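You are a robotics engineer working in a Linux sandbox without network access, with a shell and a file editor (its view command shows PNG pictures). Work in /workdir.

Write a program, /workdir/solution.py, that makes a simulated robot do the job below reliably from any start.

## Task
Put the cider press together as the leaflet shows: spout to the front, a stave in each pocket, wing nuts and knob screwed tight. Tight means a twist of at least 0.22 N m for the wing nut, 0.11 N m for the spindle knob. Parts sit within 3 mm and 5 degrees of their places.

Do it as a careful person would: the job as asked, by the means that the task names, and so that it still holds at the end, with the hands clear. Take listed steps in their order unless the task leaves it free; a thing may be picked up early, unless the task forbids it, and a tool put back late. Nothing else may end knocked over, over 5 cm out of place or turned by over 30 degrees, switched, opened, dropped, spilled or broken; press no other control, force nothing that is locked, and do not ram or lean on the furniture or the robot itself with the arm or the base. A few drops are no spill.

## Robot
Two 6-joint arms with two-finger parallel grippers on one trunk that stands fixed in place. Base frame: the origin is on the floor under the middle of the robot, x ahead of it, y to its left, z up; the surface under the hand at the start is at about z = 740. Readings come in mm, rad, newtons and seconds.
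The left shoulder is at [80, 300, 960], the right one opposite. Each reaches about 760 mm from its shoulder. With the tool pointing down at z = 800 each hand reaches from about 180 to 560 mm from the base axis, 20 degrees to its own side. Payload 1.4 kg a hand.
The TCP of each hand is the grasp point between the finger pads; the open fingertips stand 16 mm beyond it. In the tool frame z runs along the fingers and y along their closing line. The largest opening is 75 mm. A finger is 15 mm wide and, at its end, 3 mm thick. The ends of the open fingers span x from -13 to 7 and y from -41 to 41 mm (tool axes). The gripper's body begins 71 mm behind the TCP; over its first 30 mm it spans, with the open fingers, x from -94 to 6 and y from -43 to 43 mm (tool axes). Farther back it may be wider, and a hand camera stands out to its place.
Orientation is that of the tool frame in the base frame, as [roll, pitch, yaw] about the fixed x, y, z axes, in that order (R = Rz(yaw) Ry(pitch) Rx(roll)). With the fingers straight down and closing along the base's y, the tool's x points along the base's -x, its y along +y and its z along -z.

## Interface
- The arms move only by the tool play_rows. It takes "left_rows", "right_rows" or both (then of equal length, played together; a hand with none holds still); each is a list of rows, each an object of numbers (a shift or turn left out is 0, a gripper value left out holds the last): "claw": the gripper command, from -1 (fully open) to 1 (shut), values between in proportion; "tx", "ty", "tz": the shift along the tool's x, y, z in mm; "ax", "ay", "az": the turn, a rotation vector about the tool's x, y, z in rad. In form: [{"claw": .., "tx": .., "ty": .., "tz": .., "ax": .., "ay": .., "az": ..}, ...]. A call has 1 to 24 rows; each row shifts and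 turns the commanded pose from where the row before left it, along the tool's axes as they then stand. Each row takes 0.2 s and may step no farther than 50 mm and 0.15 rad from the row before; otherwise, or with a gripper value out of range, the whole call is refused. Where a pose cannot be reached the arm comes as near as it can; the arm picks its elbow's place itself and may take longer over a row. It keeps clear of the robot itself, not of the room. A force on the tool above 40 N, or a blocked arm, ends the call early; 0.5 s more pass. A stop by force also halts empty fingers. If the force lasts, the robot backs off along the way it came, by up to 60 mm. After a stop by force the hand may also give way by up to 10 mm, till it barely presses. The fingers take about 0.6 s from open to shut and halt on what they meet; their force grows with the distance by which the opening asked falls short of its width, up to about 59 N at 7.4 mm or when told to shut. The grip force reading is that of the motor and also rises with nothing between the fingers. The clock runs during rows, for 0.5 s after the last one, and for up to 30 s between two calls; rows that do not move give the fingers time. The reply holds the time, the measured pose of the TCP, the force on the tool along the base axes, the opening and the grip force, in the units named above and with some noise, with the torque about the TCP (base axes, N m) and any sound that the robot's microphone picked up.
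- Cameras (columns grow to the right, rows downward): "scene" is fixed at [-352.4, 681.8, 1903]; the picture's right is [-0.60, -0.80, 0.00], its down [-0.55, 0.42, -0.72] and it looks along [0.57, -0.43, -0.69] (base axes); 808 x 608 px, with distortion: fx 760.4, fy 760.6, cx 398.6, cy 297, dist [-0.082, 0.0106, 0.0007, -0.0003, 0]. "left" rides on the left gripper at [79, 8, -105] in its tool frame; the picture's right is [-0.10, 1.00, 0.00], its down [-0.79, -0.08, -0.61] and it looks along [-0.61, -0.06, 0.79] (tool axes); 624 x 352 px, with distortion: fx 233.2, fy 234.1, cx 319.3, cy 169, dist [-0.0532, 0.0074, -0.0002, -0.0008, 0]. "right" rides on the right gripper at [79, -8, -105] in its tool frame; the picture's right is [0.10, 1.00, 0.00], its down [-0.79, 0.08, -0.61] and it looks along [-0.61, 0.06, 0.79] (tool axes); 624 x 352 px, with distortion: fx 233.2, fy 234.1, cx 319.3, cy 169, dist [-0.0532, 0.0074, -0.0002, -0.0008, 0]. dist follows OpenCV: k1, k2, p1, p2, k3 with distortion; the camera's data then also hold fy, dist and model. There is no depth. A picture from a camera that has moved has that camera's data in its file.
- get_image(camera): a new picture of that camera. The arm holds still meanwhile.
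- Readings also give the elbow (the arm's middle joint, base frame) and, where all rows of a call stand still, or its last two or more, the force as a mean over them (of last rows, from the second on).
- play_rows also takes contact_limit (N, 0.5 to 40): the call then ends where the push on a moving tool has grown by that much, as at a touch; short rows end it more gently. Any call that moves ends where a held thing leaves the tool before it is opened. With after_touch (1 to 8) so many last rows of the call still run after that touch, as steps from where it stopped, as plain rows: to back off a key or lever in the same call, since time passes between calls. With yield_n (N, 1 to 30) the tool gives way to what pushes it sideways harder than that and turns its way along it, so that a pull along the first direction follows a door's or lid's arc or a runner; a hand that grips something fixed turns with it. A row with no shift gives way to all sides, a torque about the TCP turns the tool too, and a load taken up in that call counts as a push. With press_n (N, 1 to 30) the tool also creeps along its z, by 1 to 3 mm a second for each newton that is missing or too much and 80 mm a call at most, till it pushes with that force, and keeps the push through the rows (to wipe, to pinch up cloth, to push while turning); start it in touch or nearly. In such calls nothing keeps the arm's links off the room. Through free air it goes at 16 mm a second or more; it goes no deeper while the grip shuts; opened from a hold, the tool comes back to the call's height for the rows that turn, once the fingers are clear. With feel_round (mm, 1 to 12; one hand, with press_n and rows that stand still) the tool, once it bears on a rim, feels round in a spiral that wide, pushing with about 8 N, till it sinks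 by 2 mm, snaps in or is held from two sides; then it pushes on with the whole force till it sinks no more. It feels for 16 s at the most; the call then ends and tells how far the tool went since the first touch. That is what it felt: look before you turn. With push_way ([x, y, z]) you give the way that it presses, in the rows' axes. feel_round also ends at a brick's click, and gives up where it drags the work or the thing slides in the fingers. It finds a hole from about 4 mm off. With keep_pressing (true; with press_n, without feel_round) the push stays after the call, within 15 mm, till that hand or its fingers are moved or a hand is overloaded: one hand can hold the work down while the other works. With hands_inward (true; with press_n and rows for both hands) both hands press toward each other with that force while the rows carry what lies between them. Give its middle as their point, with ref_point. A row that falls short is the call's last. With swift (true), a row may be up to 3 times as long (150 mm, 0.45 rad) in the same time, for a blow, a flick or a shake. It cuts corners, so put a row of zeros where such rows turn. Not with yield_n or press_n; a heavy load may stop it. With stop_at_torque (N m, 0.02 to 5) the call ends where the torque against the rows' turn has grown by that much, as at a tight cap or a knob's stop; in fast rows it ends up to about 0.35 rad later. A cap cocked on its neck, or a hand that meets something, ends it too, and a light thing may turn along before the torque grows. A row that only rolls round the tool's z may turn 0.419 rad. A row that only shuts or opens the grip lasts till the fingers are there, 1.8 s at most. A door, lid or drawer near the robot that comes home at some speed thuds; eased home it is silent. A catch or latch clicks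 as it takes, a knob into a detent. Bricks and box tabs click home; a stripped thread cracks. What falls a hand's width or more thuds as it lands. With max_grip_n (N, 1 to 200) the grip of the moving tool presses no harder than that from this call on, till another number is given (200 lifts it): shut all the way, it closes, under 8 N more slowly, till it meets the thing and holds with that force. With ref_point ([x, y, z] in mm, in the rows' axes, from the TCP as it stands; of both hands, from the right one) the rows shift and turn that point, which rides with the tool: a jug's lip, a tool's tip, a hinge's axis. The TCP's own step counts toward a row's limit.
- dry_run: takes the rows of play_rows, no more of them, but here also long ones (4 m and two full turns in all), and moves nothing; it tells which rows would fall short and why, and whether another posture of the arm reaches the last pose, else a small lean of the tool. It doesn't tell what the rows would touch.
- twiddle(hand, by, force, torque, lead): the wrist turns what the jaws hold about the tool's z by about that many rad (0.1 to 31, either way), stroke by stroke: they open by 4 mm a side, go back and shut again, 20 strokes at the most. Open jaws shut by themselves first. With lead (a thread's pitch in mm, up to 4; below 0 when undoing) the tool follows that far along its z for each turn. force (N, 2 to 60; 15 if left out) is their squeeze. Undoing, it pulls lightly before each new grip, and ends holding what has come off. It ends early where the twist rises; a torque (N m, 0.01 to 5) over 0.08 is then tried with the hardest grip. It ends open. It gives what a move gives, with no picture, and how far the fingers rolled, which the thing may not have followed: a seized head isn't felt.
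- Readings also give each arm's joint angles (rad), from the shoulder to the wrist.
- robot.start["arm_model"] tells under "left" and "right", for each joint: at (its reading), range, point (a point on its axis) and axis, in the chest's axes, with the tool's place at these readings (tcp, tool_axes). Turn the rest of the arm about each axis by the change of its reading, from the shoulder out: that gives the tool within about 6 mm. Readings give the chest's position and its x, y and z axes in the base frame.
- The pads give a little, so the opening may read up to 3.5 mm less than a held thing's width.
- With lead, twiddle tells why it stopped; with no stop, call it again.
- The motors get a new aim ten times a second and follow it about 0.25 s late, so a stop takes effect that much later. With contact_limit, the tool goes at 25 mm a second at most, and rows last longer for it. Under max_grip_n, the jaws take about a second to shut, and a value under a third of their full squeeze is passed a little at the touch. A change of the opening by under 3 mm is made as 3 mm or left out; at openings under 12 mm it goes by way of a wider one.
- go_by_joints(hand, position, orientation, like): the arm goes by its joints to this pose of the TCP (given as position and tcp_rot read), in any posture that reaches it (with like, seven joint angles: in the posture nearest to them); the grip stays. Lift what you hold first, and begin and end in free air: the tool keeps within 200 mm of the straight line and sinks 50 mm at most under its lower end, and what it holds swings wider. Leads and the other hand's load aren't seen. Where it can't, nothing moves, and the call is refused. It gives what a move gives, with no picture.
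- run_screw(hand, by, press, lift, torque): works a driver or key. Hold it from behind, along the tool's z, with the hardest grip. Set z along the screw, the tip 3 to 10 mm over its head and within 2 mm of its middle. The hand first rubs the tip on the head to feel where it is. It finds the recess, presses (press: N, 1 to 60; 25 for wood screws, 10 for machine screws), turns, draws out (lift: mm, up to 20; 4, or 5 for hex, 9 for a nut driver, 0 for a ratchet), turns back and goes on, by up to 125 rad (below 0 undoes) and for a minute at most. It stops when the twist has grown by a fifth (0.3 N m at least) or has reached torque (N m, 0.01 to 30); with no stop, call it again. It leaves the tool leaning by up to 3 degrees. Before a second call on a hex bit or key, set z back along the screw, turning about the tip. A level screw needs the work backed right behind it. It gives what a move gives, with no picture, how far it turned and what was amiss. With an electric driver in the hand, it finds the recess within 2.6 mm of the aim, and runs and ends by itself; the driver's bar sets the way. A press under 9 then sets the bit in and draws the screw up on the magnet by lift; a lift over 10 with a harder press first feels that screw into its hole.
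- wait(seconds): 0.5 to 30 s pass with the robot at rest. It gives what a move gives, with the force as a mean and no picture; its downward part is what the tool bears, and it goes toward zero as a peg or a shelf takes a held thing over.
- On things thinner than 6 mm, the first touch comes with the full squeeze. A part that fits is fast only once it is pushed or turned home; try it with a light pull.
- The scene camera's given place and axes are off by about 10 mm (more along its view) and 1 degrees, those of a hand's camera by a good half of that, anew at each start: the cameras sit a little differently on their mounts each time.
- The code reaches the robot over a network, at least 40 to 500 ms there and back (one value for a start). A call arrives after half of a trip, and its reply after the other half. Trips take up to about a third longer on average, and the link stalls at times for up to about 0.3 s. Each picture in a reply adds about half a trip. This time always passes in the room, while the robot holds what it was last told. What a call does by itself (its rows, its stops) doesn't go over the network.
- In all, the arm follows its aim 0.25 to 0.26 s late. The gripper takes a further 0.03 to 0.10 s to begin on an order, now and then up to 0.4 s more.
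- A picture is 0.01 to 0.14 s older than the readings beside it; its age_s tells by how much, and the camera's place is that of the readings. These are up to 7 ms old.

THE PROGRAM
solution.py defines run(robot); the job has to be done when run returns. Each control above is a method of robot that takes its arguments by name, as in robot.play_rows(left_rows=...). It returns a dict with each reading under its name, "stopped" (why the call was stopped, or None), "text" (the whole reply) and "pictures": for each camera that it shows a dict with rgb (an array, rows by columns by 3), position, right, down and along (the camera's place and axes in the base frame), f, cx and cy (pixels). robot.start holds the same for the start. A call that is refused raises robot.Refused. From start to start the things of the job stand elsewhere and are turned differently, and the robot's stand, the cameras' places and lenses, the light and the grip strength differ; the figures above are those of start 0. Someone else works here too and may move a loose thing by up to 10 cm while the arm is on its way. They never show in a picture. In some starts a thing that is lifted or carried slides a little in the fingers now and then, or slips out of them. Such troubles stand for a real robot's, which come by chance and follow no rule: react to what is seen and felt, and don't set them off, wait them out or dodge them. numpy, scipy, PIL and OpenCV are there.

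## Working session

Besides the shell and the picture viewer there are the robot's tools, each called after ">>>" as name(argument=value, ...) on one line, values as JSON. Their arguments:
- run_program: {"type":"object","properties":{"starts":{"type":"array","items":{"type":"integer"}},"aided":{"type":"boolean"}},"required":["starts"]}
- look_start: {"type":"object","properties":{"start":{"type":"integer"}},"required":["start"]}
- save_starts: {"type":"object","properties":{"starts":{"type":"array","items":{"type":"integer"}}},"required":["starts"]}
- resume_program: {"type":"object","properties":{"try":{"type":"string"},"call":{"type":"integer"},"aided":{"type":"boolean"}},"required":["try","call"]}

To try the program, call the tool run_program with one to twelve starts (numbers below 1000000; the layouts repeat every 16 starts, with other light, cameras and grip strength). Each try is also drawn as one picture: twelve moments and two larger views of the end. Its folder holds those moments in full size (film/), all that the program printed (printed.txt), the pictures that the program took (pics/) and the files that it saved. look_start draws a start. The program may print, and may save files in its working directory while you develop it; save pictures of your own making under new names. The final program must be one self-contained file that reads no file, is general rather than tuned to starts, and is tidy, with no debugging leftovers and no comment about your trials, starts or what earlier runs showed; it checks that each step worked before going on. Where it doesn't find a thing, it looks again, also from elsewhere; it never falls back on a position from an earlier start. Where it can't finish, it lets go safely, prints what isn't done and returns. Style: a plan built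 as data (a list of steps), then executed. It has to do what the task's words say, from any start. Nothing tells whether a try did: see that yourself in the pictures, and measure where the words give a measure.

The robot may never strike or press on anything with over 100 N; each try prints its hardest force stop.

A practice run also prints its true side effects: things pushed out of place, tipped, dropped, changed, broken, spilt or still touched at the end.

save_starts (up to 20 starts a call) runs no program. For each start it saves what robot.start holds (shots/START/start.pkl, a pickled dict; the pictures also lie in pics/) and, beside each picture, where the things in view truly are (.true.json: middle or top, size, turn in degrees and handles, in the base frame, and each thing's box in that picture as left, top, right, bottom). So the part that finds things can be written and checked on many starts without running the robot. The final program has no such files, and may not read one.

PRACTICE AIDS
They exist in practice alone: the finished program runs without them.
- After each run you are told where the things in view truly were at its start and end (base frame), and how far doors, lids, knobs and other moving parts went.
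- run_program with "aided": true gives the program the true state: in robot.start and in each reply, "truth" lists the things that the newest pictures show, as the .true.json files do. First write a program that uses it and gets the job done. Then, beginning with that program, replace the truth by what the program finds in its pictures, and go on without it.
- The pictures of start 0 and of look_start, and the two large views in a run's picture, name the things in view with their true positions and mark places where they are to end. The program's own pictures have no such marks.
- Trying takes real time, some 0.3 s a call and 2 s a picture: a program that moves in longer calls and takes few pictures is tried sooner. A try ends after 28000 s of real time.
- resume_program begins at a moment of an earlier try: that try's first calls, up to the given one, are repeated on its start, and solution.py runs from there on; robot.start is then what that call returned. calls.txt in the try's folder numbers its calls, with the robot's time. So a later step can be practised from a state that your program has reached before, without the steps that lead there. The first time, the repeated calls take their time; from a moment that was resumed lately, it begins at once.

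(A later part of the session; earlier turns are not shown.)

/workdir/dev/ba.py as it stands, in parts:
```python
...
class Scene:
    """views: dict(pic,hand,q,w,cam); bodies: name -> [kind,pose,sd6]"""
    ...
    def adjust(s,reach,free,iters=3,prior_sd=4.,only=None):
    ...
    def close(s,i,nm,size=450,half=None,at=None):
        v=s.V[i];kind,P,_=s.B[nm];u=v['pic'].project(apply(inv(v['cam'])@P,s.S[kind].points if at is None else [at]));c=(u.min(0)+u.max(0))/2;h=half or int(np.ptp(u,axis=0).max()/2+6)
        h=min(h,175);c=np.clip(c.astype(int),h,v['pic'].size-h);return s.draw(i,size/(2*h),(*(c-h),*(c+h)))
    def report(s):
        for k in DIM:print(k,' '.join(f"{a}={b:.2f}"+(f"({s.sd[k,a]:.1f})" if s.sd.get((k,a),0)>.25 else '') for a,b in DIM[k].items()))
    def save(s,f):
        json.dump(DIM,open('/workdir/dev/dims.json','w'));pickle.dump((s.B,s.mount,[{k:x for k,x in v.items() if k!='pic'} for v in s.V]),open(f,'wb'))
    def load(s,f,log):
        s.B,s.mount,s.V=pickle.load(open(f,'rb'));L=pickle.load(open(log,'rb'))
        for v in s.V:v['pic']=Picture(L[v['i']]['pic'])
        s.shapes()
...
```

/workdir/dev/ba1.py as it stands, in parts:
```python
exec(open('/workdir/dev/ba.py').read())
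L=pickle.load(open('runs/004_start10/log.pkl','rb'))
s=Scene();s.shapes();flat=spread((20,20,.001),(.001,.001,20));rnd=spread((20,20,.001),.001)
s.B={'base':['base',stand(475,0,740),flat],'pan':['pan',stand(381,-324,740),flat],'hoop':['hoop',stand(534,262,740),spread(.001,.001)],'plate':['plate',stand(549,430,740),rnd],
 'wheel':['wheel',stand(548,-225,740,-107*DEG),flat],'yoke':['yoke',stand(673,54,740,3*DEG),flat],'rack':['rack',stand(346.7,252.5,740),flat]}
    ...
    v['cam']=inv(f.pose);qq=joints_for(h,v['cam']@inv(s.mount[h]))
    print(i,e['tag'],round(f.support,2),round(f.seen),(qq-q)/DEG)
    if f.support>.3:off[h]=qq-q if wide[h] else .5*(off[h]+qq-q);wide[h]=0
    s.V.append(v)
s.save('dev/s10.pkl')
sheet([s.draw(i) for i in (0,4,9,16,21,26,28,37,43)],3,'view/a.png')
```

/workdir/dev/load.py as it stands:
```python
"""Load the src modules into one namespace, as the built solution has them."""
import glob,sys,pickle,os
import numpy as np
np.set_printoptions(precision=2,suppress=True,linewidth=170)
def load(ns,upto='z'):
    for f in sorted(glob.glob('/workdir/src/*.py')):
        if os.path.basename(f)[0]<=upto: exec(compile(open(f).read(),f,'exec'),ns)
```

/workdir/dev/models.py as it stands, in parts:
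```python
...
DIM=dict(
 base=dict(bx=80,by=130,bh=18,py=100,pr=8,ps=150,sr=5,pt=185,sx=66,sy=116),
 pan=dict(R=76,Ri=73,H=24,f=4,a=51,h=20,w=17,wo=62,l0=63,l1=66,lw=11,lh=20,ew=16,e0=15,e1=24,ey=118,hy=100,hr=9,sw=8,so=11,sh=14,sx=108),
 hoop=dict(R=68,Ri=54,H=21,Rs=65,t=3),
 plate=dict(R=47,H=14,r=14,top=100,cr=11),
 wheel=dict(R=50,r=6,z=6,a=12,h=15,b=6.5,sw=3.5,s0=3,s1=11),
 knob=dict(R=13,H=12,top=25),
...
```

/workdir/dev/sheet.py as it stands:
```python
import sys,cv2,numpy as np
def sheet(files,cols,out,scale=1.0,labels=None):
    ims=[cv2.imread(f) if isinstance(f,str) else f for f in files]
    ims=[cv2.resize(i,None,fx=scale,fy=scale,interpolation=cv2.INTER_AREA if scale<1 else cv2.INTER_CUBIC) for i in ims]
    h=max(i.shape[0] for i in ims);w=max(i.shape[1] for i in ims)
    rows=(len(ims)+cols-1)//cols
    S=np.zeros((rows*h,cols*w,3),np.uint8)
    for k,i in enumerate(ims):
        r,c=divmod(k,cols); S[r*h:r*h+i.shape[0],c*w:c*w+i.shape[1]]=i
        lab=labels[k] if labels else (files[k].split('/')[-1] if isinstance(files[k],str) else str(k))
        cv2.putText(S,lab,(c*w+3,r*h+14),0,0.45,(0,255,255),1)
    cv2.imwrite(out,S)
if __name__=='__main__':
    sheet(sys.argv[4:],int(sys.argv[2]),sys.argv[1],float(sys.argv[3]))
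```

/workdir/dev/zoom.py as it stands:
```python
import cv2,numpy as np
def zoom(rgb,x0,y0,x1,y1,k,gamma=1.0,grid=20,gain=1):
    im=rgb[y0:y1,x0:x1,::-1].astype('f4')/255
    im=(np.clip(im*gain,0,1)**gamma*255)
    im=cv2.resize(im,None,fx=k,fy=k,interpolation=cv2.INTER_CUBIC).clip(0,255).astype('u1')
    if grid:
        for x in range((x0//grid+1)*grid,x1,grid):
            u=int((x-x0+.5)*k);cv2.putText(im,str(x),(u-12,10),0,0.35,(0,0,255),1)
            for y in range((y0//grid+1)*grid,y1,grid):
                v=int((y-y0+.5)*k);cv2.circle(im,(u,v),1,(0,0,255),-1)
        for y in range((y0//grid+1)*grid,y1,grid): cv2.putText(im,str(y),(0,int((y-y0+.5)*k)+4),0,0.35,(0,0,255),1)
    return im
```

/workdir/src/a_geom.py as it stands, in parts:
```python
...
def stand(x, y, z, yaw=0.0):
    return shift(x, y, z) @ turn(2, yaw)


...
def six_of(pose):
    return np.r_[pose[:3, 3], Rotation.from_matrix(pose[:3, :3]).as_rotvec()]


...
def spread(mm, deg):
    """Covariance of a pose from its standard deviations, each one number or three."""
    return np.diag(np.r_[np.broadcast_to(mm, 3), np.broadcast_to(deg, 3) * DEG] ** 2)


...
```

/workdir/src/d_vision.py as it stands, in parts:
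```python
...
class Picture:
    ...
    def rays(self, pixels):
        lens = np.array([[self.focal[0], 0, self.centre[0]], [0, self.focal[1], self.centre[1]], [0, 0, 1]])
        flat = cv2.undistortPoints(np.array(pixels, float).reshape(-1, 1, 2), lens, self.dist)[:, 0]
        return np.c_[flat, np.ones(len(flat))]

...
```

View /workdir/view/a.png

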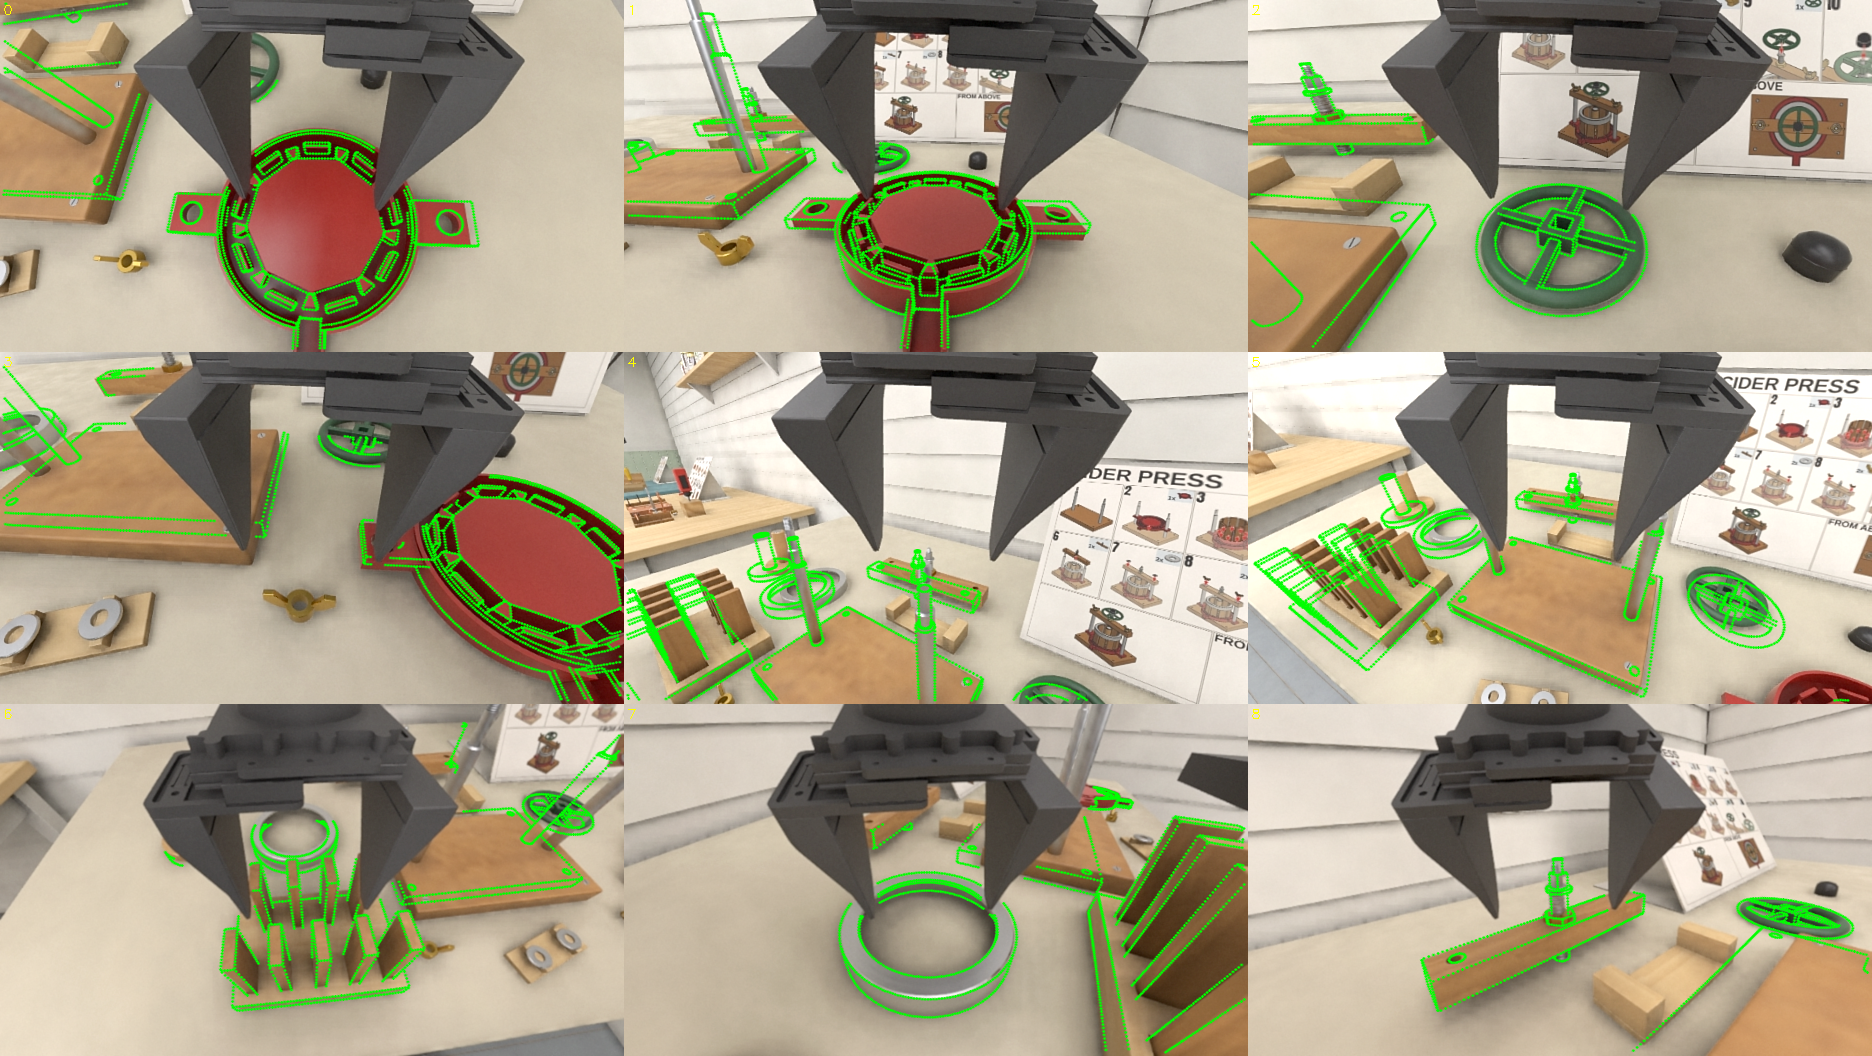

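```bash
cd /workdir; rm dev/dims.json; sed -i 's/pr=8,ps=150,sr=5,pt=185/pr=8,ps=170,sr=5,pt=205/; s/wheel=dict(R=50,r=6/wheel=dict(R=46,r=6/; s/ey=118,hy=100/ey=116,hy=100/' dev/models.py; sed -i "s/stand(475,0,740)/stand(455,0,740)/" dev/ba1.py
python3 - <<'E'
s=open('/workdir/dev/ba1.py').read()
s=s.replace("s.save('dev/s10.pkl')","""for nm in ('hoop','plate','wheel','yoke'):s.B[nm][2]=spread((.01,.01,.001),(.001,.001,.001 if nm in('hoop','plate') else 1))
s.V=[v for v in s.V if v['i']!=16]
for r in (6,5,4,3):s.adjust(r,lambda k,a:False,4)
fixed={('stave','H')}
for r in (4,3,3,2,2,1.5):s.adjust(r,lambda k,a:(k,a) not in fixed and k not in('knob','nut','washer','rest','cradle'),4,2)
s.report();print({n:six_of(b[1]) for n,b in s.B.items() if n in('base','pan','rack')})
s.save('dev/s10.pkl')""").replace("    print(i,e['tag']","    0 and print(i,e['tag']").replace("(0,4,9,16,21,26,28,37,43)","(0,4,9,15,20,25,27,36,42)")
open('/workdir/dev/ba1.py','w').write(s)
E
time python3 dev/ba1.py
```

```text
right 0.8727032606698605 [ 3.77 -3.25  5.21 -0.   -0.   -0.  ]
left 0.9146936744017887 [  0.9    3.18 -13.21   0.     0.01  -0.01]
hit 0.319
hit 0.345
hit 0.364
hit 0.378
hit 0.583
hit 0.653
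hit 0.613
hit 0.668
hit 0.643
hit 0.681
base bx=79.36 by=127.03 bh=24.30 py=101.99 pr=7.88 ps=175.72 sr=4.82 pt=215.68 sx=64.46 sy=122.93
pan R=76.87 Ri=76.95 H=24.06 f=0.08 a=50.19 h=21.56 w=16.43 wo=61.23 l0=64.66 l1=64.64 lw=10.86 lh=21.57 ew=16.87 e0=12.23 e1=21.54 ey=117.60 hy=101.90 hr=8.94 sw=8.11 so=10.67 sh=15.46 sx=103.52
hoop R=67.14 Ri=53.39 H=20.05 Rs=67.60 t=0.90
plate R=47.01 H=15.51 r=14.71 top=99.66 cr=10.81
wheel R=47.93 r=5.73 z=5.66 a=11.79 h=13.16 b=5.53 sw=3.46 s0=2.35 s1=8.71
knob R=13.00 H=12.00 top=25.00
nut R=9.00 H=11.00 r=5.00 t=2.00 x0=8.00 z0=3.00 x1=23.00 z1=14.00 x2=21.00 z2=23.00 x3=16.00 z3=23.00 z4=11.00
washer R=13.00 r=5.50 H=2.00
yoke L=121.89 w=16.73 z0=17.94 z1=43.41 hy=101.89 hr=5.49 nw=13.41 nh=51.77 sr=7.16 c0=78.86 c1=77.98 cr=10.98 sq=4.79 q1=92.95 tr=3.67 top=101.50
rack x=59.76 y=84.85 H=25.50
stave a=4.51 b=15.59 H=100.00
rest x=20.00 y=48.00 H=4.00 py=26.00 pw=4.00 px=15.00 ph=14.00
cradle x=27.00 y=70.00 H=4.00 yi=50.00 h=26.00
{'base': array([445.08,   0.05, 740.06,  -0.  ,  -0.  ,  -0.  ]), 'pan': array([ 376.49, -323.62,  739.98,   -0.  ,   -0.  ,   -0.01]), 'rack': array([346.75, 252.6 , 740.  ,   0.  ,  -0.  ,  -0.  ])}
real	0m57.621s
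user	1m36.091s
sys	0m1.279s
```

View /workdir/view/a.png

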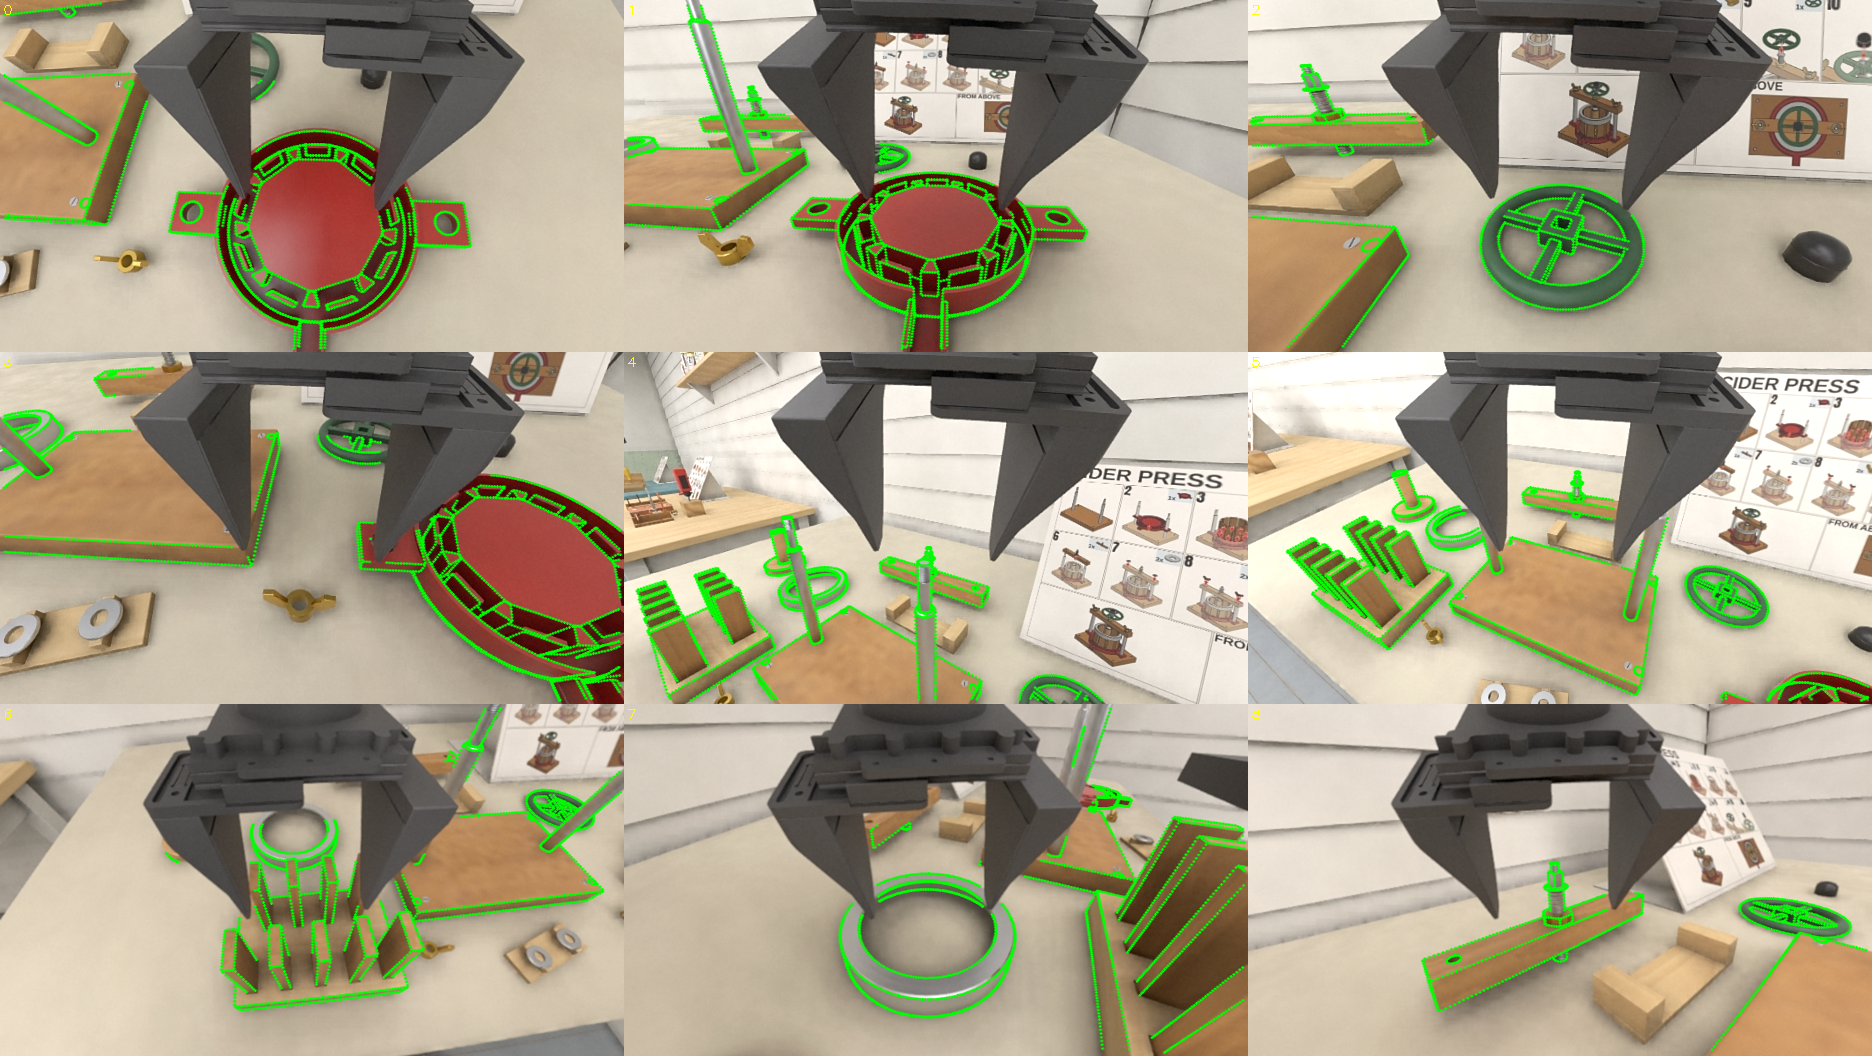

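```bash
cd /workdir; cat > dev/ba2.py <<'E'
exec(open('/workdir/dev/ba.py').read())
s=Scene();s.load('dev/s10.pkl','runs/004_start10/log.pkl')
I={v['i']:k for k,v in enumerate(s.V)}
def onz(i,u,v,z):  # flipped pixel
    V=s.V[I[i]];d=V['cam'][:3,:3]@V['pic'].rays([(623-u,351-v)])[0];return V['cam'][:3,3]+d*(z-V['cam'][2,3])/d[2]
print('screw',onz(10,103.5,243.5,764.3)-s.B['base'][1][:3,3],onz(21,213.5,213.5,764.3)-s.B['base'][1][:3,3])
print('knob',onz(14,300.5,272,745),'nut',onz(17,300,252,751),onz(17,268,240,762),onz(17,330,245.5,762),'nut2',onz(30,420,236,751),onz(30,438,238,762))
print('cradle',[onz(44,*p) for p in ((345,268,764),(377,262,764),(415,286,764),(384,298,764),(431,224,764),(452,218,764),(490,236,764),(470,242,764),(388,337,740))])
DIM['pan'].update(R=80,Ri=77,f=4,l0=62,l1=65,lh=21.5);DIM['base'].update(sx=66,sy=113);DIM['hoop'].update(Rs=64,t=3);DIM['yoke'].update(c0=76.5,c1=79,sq=5.5)
flat=spread((20,20,.001),(.001,.001,20));rnd=spread((20,20,.001),.001)
k=onz(14,300.5,272,745);s.B['knob']=['knob',stand(k[0],k[1],740),rnd]
k=onz(17,300,252,751);a=onz(17,268,240,762)-onz(17,330,245.5,762);s.B['nut0']=['nut',stand(k[0],k[1],740,math.atan2(a[1],a[0])),flat]
s.B['washer0']=['washer',stand(300,6,754),rnd];s.B['washer1']=['washer',stand(314,-44,754),rnd];s.B['rest']=['rest',stand(307,-19,740,16*DEG),flat]
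c=np.mean([onz(44,*p) for p in ((345,268,764),(377,262,764),(415,286,764),(384,298,764),(431,224,764),(452,218,764),(490,236,764),(470,242,764))],0)
s.B['cradle']=['cradle',stand(c[0],c[1],740),flat];DIM['cradle'].update(x=28,y=70,yi=48,h=24)
for r in (2.5,2,1.5):s.adjust(r,lambda k,a:k in('cradle','rest'),4,2)
for r in (1.2,1,1,.8):s.adjust(r,lambda k,a:(k,a)!=('stave','H'),4,1.5)
s.report();print({n:six_of(b[1]) for n,b in s.B.items() if n in('base','pan','cradle','rest','washer0')})
s.save('dev/s10b.pkl')
sheet([s.close(I[i],n) for i,n in ((1,'pan'),(5,'pan'),(12,'wheel'),(15,'knob'),(17,'nut0'),(18,'nut0'),(18,'rest'),(44,'cradle'),(38,'hoop'),(40,'plate'))]+[s.close(I[13],'yoke',half=40,at=(0,0,55)),s.close(I[23],'base',half=40,at=(0,-102,195))],4,'view/a.png')
E
time python3 dev/ba2.py
```

```text
screw [  64.13 -111.03   24.24] [ -62.74 -111.87   24.24]
knob [ 527.27 -381.5   745.  ] nut [ 333.71 -166.99  751.  ] [ 335.68 -147.99  762.  ] [ 334.35 -185.    762.  ] nut2 [325.48 123.55 751.  ] [321.   108.27 762.  ]
cradle [array([609.91,  65.27, 764.  ]), array([599.18,  40.16, 764.  ]), array([564.83,  41.68, 764.  ]), array([571.15,  67.  , 764.  ]), array([605.28, -53.16, 764.  ]), array([597.68, -82.76, 764.  ]), array([557.29, -69.74, 764.  ]), array([564.83, -45.43, 764.  ]), array([563.17,  71.07, 740.  ])]
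hit 0.637
hit 0.678
hit 0.687
hit 0.721
hit 0.721
hit 0.715
hit 0.725
base bx=79.36 by=127.10 bh=24.40 py=102.04 pr=7.89 ps=175.73 sr=4.81 pt=215.70 sx=64.09 sy=111.46
pan R=79.91 Ri=76.92 H=23.25 f=3.18 a=50.29 h=21.02 w=16.43 wo=61.33 l0=61.53 l1=64.75 lw=10.84 lh=20.93 ew=16.93 e0=11.74 e1=21.03 ey=117.84 hy=102.02 hr=8.97 sw=8.03 so=10.95 sh=14.77 sx=103.77
hoop R=67.00 Ri=53.29 H=20.35 Rs=67.35 t=0.84
plate R=46.95 H=15.42 r=14.82 top=99.20 cr=10.74
wheel R=48.02 r=5.74 z=5.47 a=11.83 h=12.96 b=5.54 sw=3.51 s0=2.22 s1=8.48
knob R=12.95 H=13.02 top=22.50
nut R=9.39 H=10.05 r=5.25 t=1.80 x0=7.45(0.6) z0=-1.83(0.6) x1=22.56 z1=12.84 x2=21.99 z2=20.99 x3=14.96 z3=21.83 z4=9.38(1.1)
washer R=12.51 r=5.51 H=1.83
yoke L=121.94 w=16.76 z0=18.10 z1=43.56 hy=101.95 hr=5.50 nw=13.39 nh=51.97 sr=7.20 c0=77.65 c1=77.88 cr=10.96 sq=4.79 q1=93.16 tr=3.61 top=102.38
rack x=59.75 y=84.83 H=25.54
stave a=4.51 b=15.57 H=100.00
rest x=17.80 y=49.98 H=5.40 py=26.05 pw=3.80 px=15.85 ph=13.39
cradle x=23.78 y=69.85 H=5.39 yi=50.25 h=27.27
{'base': array([445.04,   0.18, 740.08,  -0.  ,  -0.  ,  -0.  ]), 'pan': array([ 376.34, -323.58,  739.98,   -0.  ,   -0.  ,   -0.01]), 'washer0': array([299.85,   6.68, 754.  ,  -0.  ,  -0.  ,   0.  ]), 'rest': array([306.97, -18.38, 740.  ,   0.  ,   0.  ,   0.28]), 'cradle': array([581.79,  -0.11, 740.  ,   0.  ,  -0.  ,  -0.  ])}
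real	0m43.132s
user	1m5.010s
sys	0m0.364s
```

View /workdir/view/a.png

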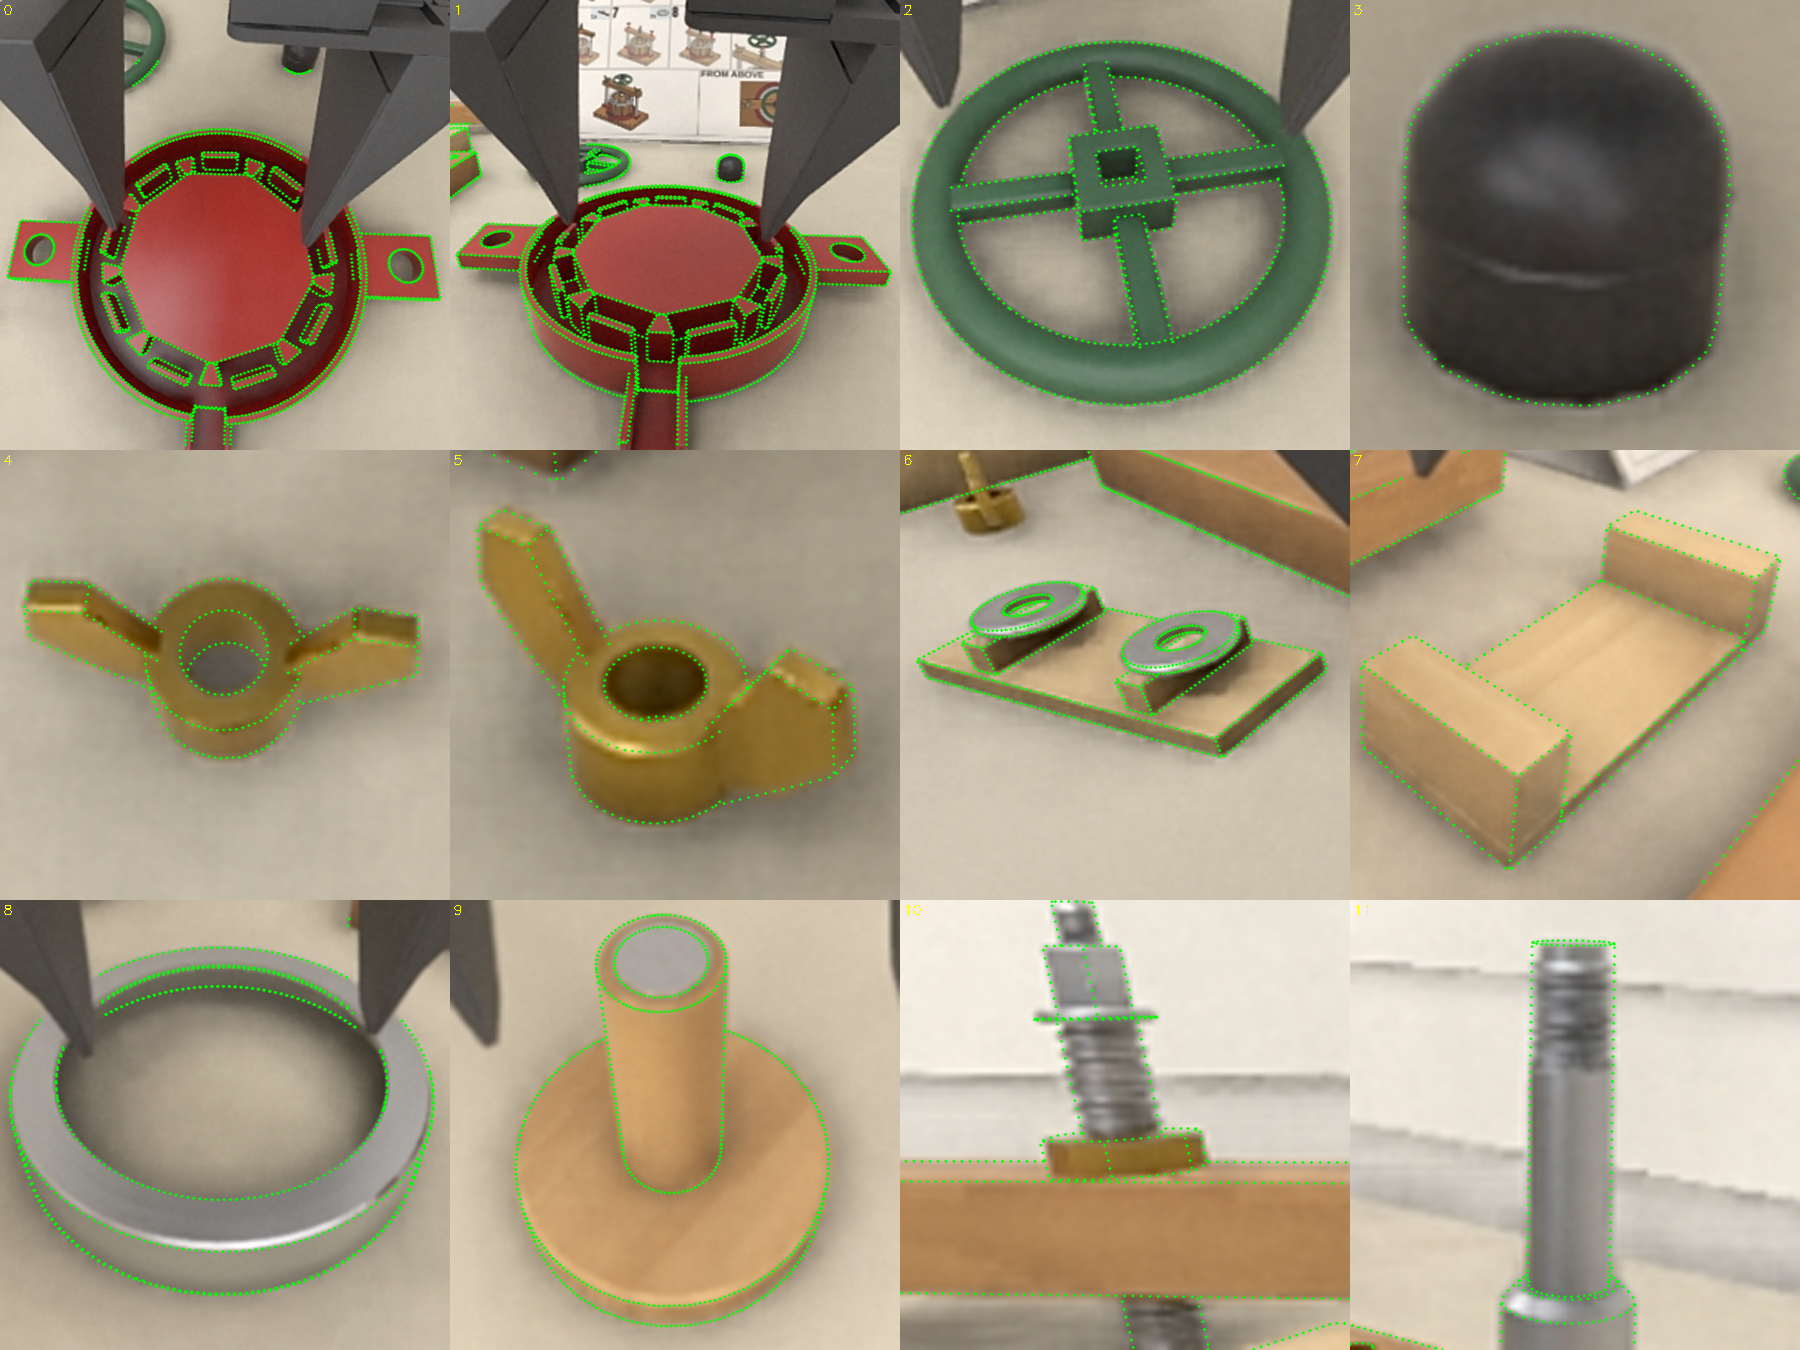

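```bash
cd /workdir; ls; ls src dev runs; wc -l src/* dev/*.py; cat src/a_geom.py
```

```text
dev
pics
runs
shots
solution.py
src
start0
view
dev:
__pycache__
ba.py
ba1.py
ba2.py
dims.json
grip.pkl
grip0.pkl
gripfit.py
gripfit2.py
gripfit3.py
kin0.py
lib0.py
load.py
models.py
s10.pkl
s10b.pkl
sheet.py
showlog.py
zoom.py

runs:
002_start1
003_start0
004_start10
005_start5

src:
a_geom.py
b_mesh.py
c_hand.py
d_vision.py
  173 src/a_geom.py
  106 src/b_mesh.py
   51 src/c_hand.py
  173 src/d_vision.py
   73 dev/ba.py
   34 dev/ba1.py
   20 dev/ba2.py
   81 dev/gripfit.py
   95 dev/gripfit2.py
   91 dev/gripfit3.py
   16 dev/kin0.py
   98 dev/lib0.py
    7 dev/load.py
   55 dev/models.py
   14 dev/sheet.py
    7 dev/showlog.py
   12 dev/zoom.py
 1106 total
"""Put the cider press together with two soft arms.

The arms are not where their readings say, so one Kalman filter holds the arms' errors, the cameras'
mounts and the pose of every part, and each picture updates it by fitting the parts' edges.  Grasps and
paths are searched for reach and clearance, and every step is checked before the next one begins.
Lengths are in mm, angles in rad.
"""
import itertools
import math

import cv2
import numpy as np
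from scipy.spatial.transform import Rotation

# ---------------------------------------------------------------- poses

PI = math.pi
DEG = PI / 180
TABLE = 740.0
HANDS = ("left", "right")
SIDE = {"left": 1, "right": -1}
OTHER = {"left": "right", "right": "left"}


def frame(rot, pos):
    out = np.eye(4)
    out[:3, :3], out[:3, 3] = rot, pos
    return out


def shift(x=0.0, y=0.0, z=0.0):
    return frame(np.eye(3), (x, y, z))


def turn(axis, angle):
    """A turn about the x, y or z axis (0, 1, 2)."""
    out, i, j = np.eye(4), (axis + 1) % 3, (axis + 2) % 3
    out[i, i] = out[j, j] = math.cos(angle)
    out[j, i] = math.sin(angle)
    out[i, j] = -out[j, i]
    return out


def stand(x, y, z, yaw=0.0):
    return shift(x, y, z) @ turn(2, yaw)


def inv(pose):
    return frame(pose[:3, :3].T, -pose[:3, :3].T @ pose[:3, 3])


def apply(pose, points):
    return np.asarray(points, float) @ pose[:3, :3].T + pose[:3, 3]


def step_of(six):
    """The pose that a shift and a rotation vector make."""
    return frame(cv2.Rodrigues(np.array(six[3:], float))[0], six[:3])


def six_of(pose):
    return np.r_[pose[:3, 3], Rotation.from_matrix(pose[:3, :3]).as_rotvec()]


def adjoint(pose):
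    (x, y, z), rot, out = pose[:3, 3], pose[:3, :3], np.zeros((6, 6))
    out[:3, :3] = out[3:, 3:] = rot
    out[:3, 3:] = np.array([[0, -z, y], [z, 0, -x], [-y, x, 0]]) @ rot
    return out


def blend(a, b, part):
    """The pose that part of the way from a to b."""
    return a @ step_of(six_of(inv(a) @ b) * part)


def gap(a, b):
    """Distance and angle between two poses."""
    six = six_of(inv(a) @ b)
    return length(six[:3]), length(six[3:])


def length(vector):
    return float(np.linalg.norm(vector))


def unit(vectors):
    return vectors / np.maximum(np.linalg.norm(vectors, axis=-1, keepdims=True), 1e-9)


def wrap(angle, period=2 * PI):
    return (angle + period / 2) % period - period / 2


def yaw_of(pose):
    return math.atan2(pose[1, 0] - pose[0, 1], pose[0, 0] + pose[1, 1])


def lean_of(pose):
    return math.acos(min(1.0, max(-1.0, pose[2, 2])))


def spread(mm, deg):
    """Covariance of a pose from its standard deviations, each one number or three."""
    return np.diag(np.r_[np.broadcast_to(mm, 3), np.broadcast_to(deg, 3) * DEG] ** 2)


def tool_pose(point, heading=0.0, tilt=0.0):
    """The tool at a point, its closing line level, its fingers tilted from straight down toward the heading."""
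    return stand(*point, heading) @ turn(1, PI - tilt)


# ---------------------------------------------------------------- the arms

JOINT_LOW = np.array([-2.58, -1.536, 0.035, -1.536, -1.536, -2.059])
JOINT_HIGH = np.array([2.58, 2.059, 3.054, 1.536, 1.536, 2.059])
JOINT_AXES = (2, 1, 1, 1, 0, 2)
JOINT_STEPS = (shift(), shift(20), shift(0, 0, 264), shift(-60, 0, 245), shift(0, 0, 74.05), shift())
WRIST_TO_TCP = np.array([44, 0, 166.3])
FOREARM, FOREARM_BEND = math.hypot(60, 245), math.atan2(60, 245)


def shoulder(hand):
    return np.array([60.0, 300.0 * SIDE[hand], 960.0])


def joints_read(reply, hand):
    """Six joint angles, counted alike for both of the mirrored arms."""
    a, sign = reply[hand + "_joint angles"], -SIDE[hand]
    return np.array([sign * a[0], a[1], a[3], a[4], sign * (a[5] - PI / 2), sign * a[6]])


def tool_read(reply, hand):
    return frame(Rotation.from_euler("xyz", reply[hand + "_tcp_rot"]).as_matrix(), reply[hand + "_position"])


def links(hand, joints):
    """The frames of the six links and of the tool."""
    pose, out = shift(*shoulder(hand)), []
    for axis, step, angle in zip(JOINT_AXES, JOINT_STEPS, joints):
        pose = pose @ step @ turn(axis, angle)
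        out.append(pose)
    return out + [pose @ shift(*WRIST_TO_TCP)]


def joints_for(hand, pose):
    """The joint angles that put the tool at a pose; None where it is too far."""
    x, y, z = pose[:3, 3] - pose[:3, :3] @ WRIST_TO_TCP - shoulder(hand)
    swing = math.atan2(y, x)
    rot = turn(2, -swing)[:3, :3] @ pose[:3, :3]
    pitch = (math.atan2(rot[0, 2], rot[2, 2]) + 0.5) % (2 * PI) - 0.5
    out, up = math.hypot(x, y) - 20 - 74.05 * math.sin(pitch), z - 74.05 * math.cos(pitch)
    cosine = (out * out + up * up - 264 ** 2 - FOREARM ** 2) / (2 * 264 * FOREARM)
    if abs(cosine) > 1:
        return None
    bend = math.acos(cosine)
    lift = math.atan2(out, up) - math.atan2(FOREARM * math.sin(bend), 264 + FOREARM * cosine)
    elbow = bend + FOREARM_BEND
    return np.array([swing, lift, elbow, pitch - lift - elbow,
                     math.asin(max(-1.0, min(1.0, -rot[1, 2]))), math.atan2(rot[1, 0], rot[1, 1])])


def joint_room(joints):
    """How far the joints are from their ends and the elbow from straight."""
    if joints is None:
        return -1.0
    return min((joints - JOINT_LOW).min(), (JOINT_HIGH - joints).min(), 0.5 * (joints[2] - 0.4))


def joint_twists(frames):
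    """The twist, in the base frame, that each joint gives the tool (6 by 6)."""
    axes = np.array([f[:3, axis] for f, axis in zip(frames, JOINT_AXES)])
    return np.c_[np.cross([f[:3, 3] for f in frames[:6]], axes), axes].T
```

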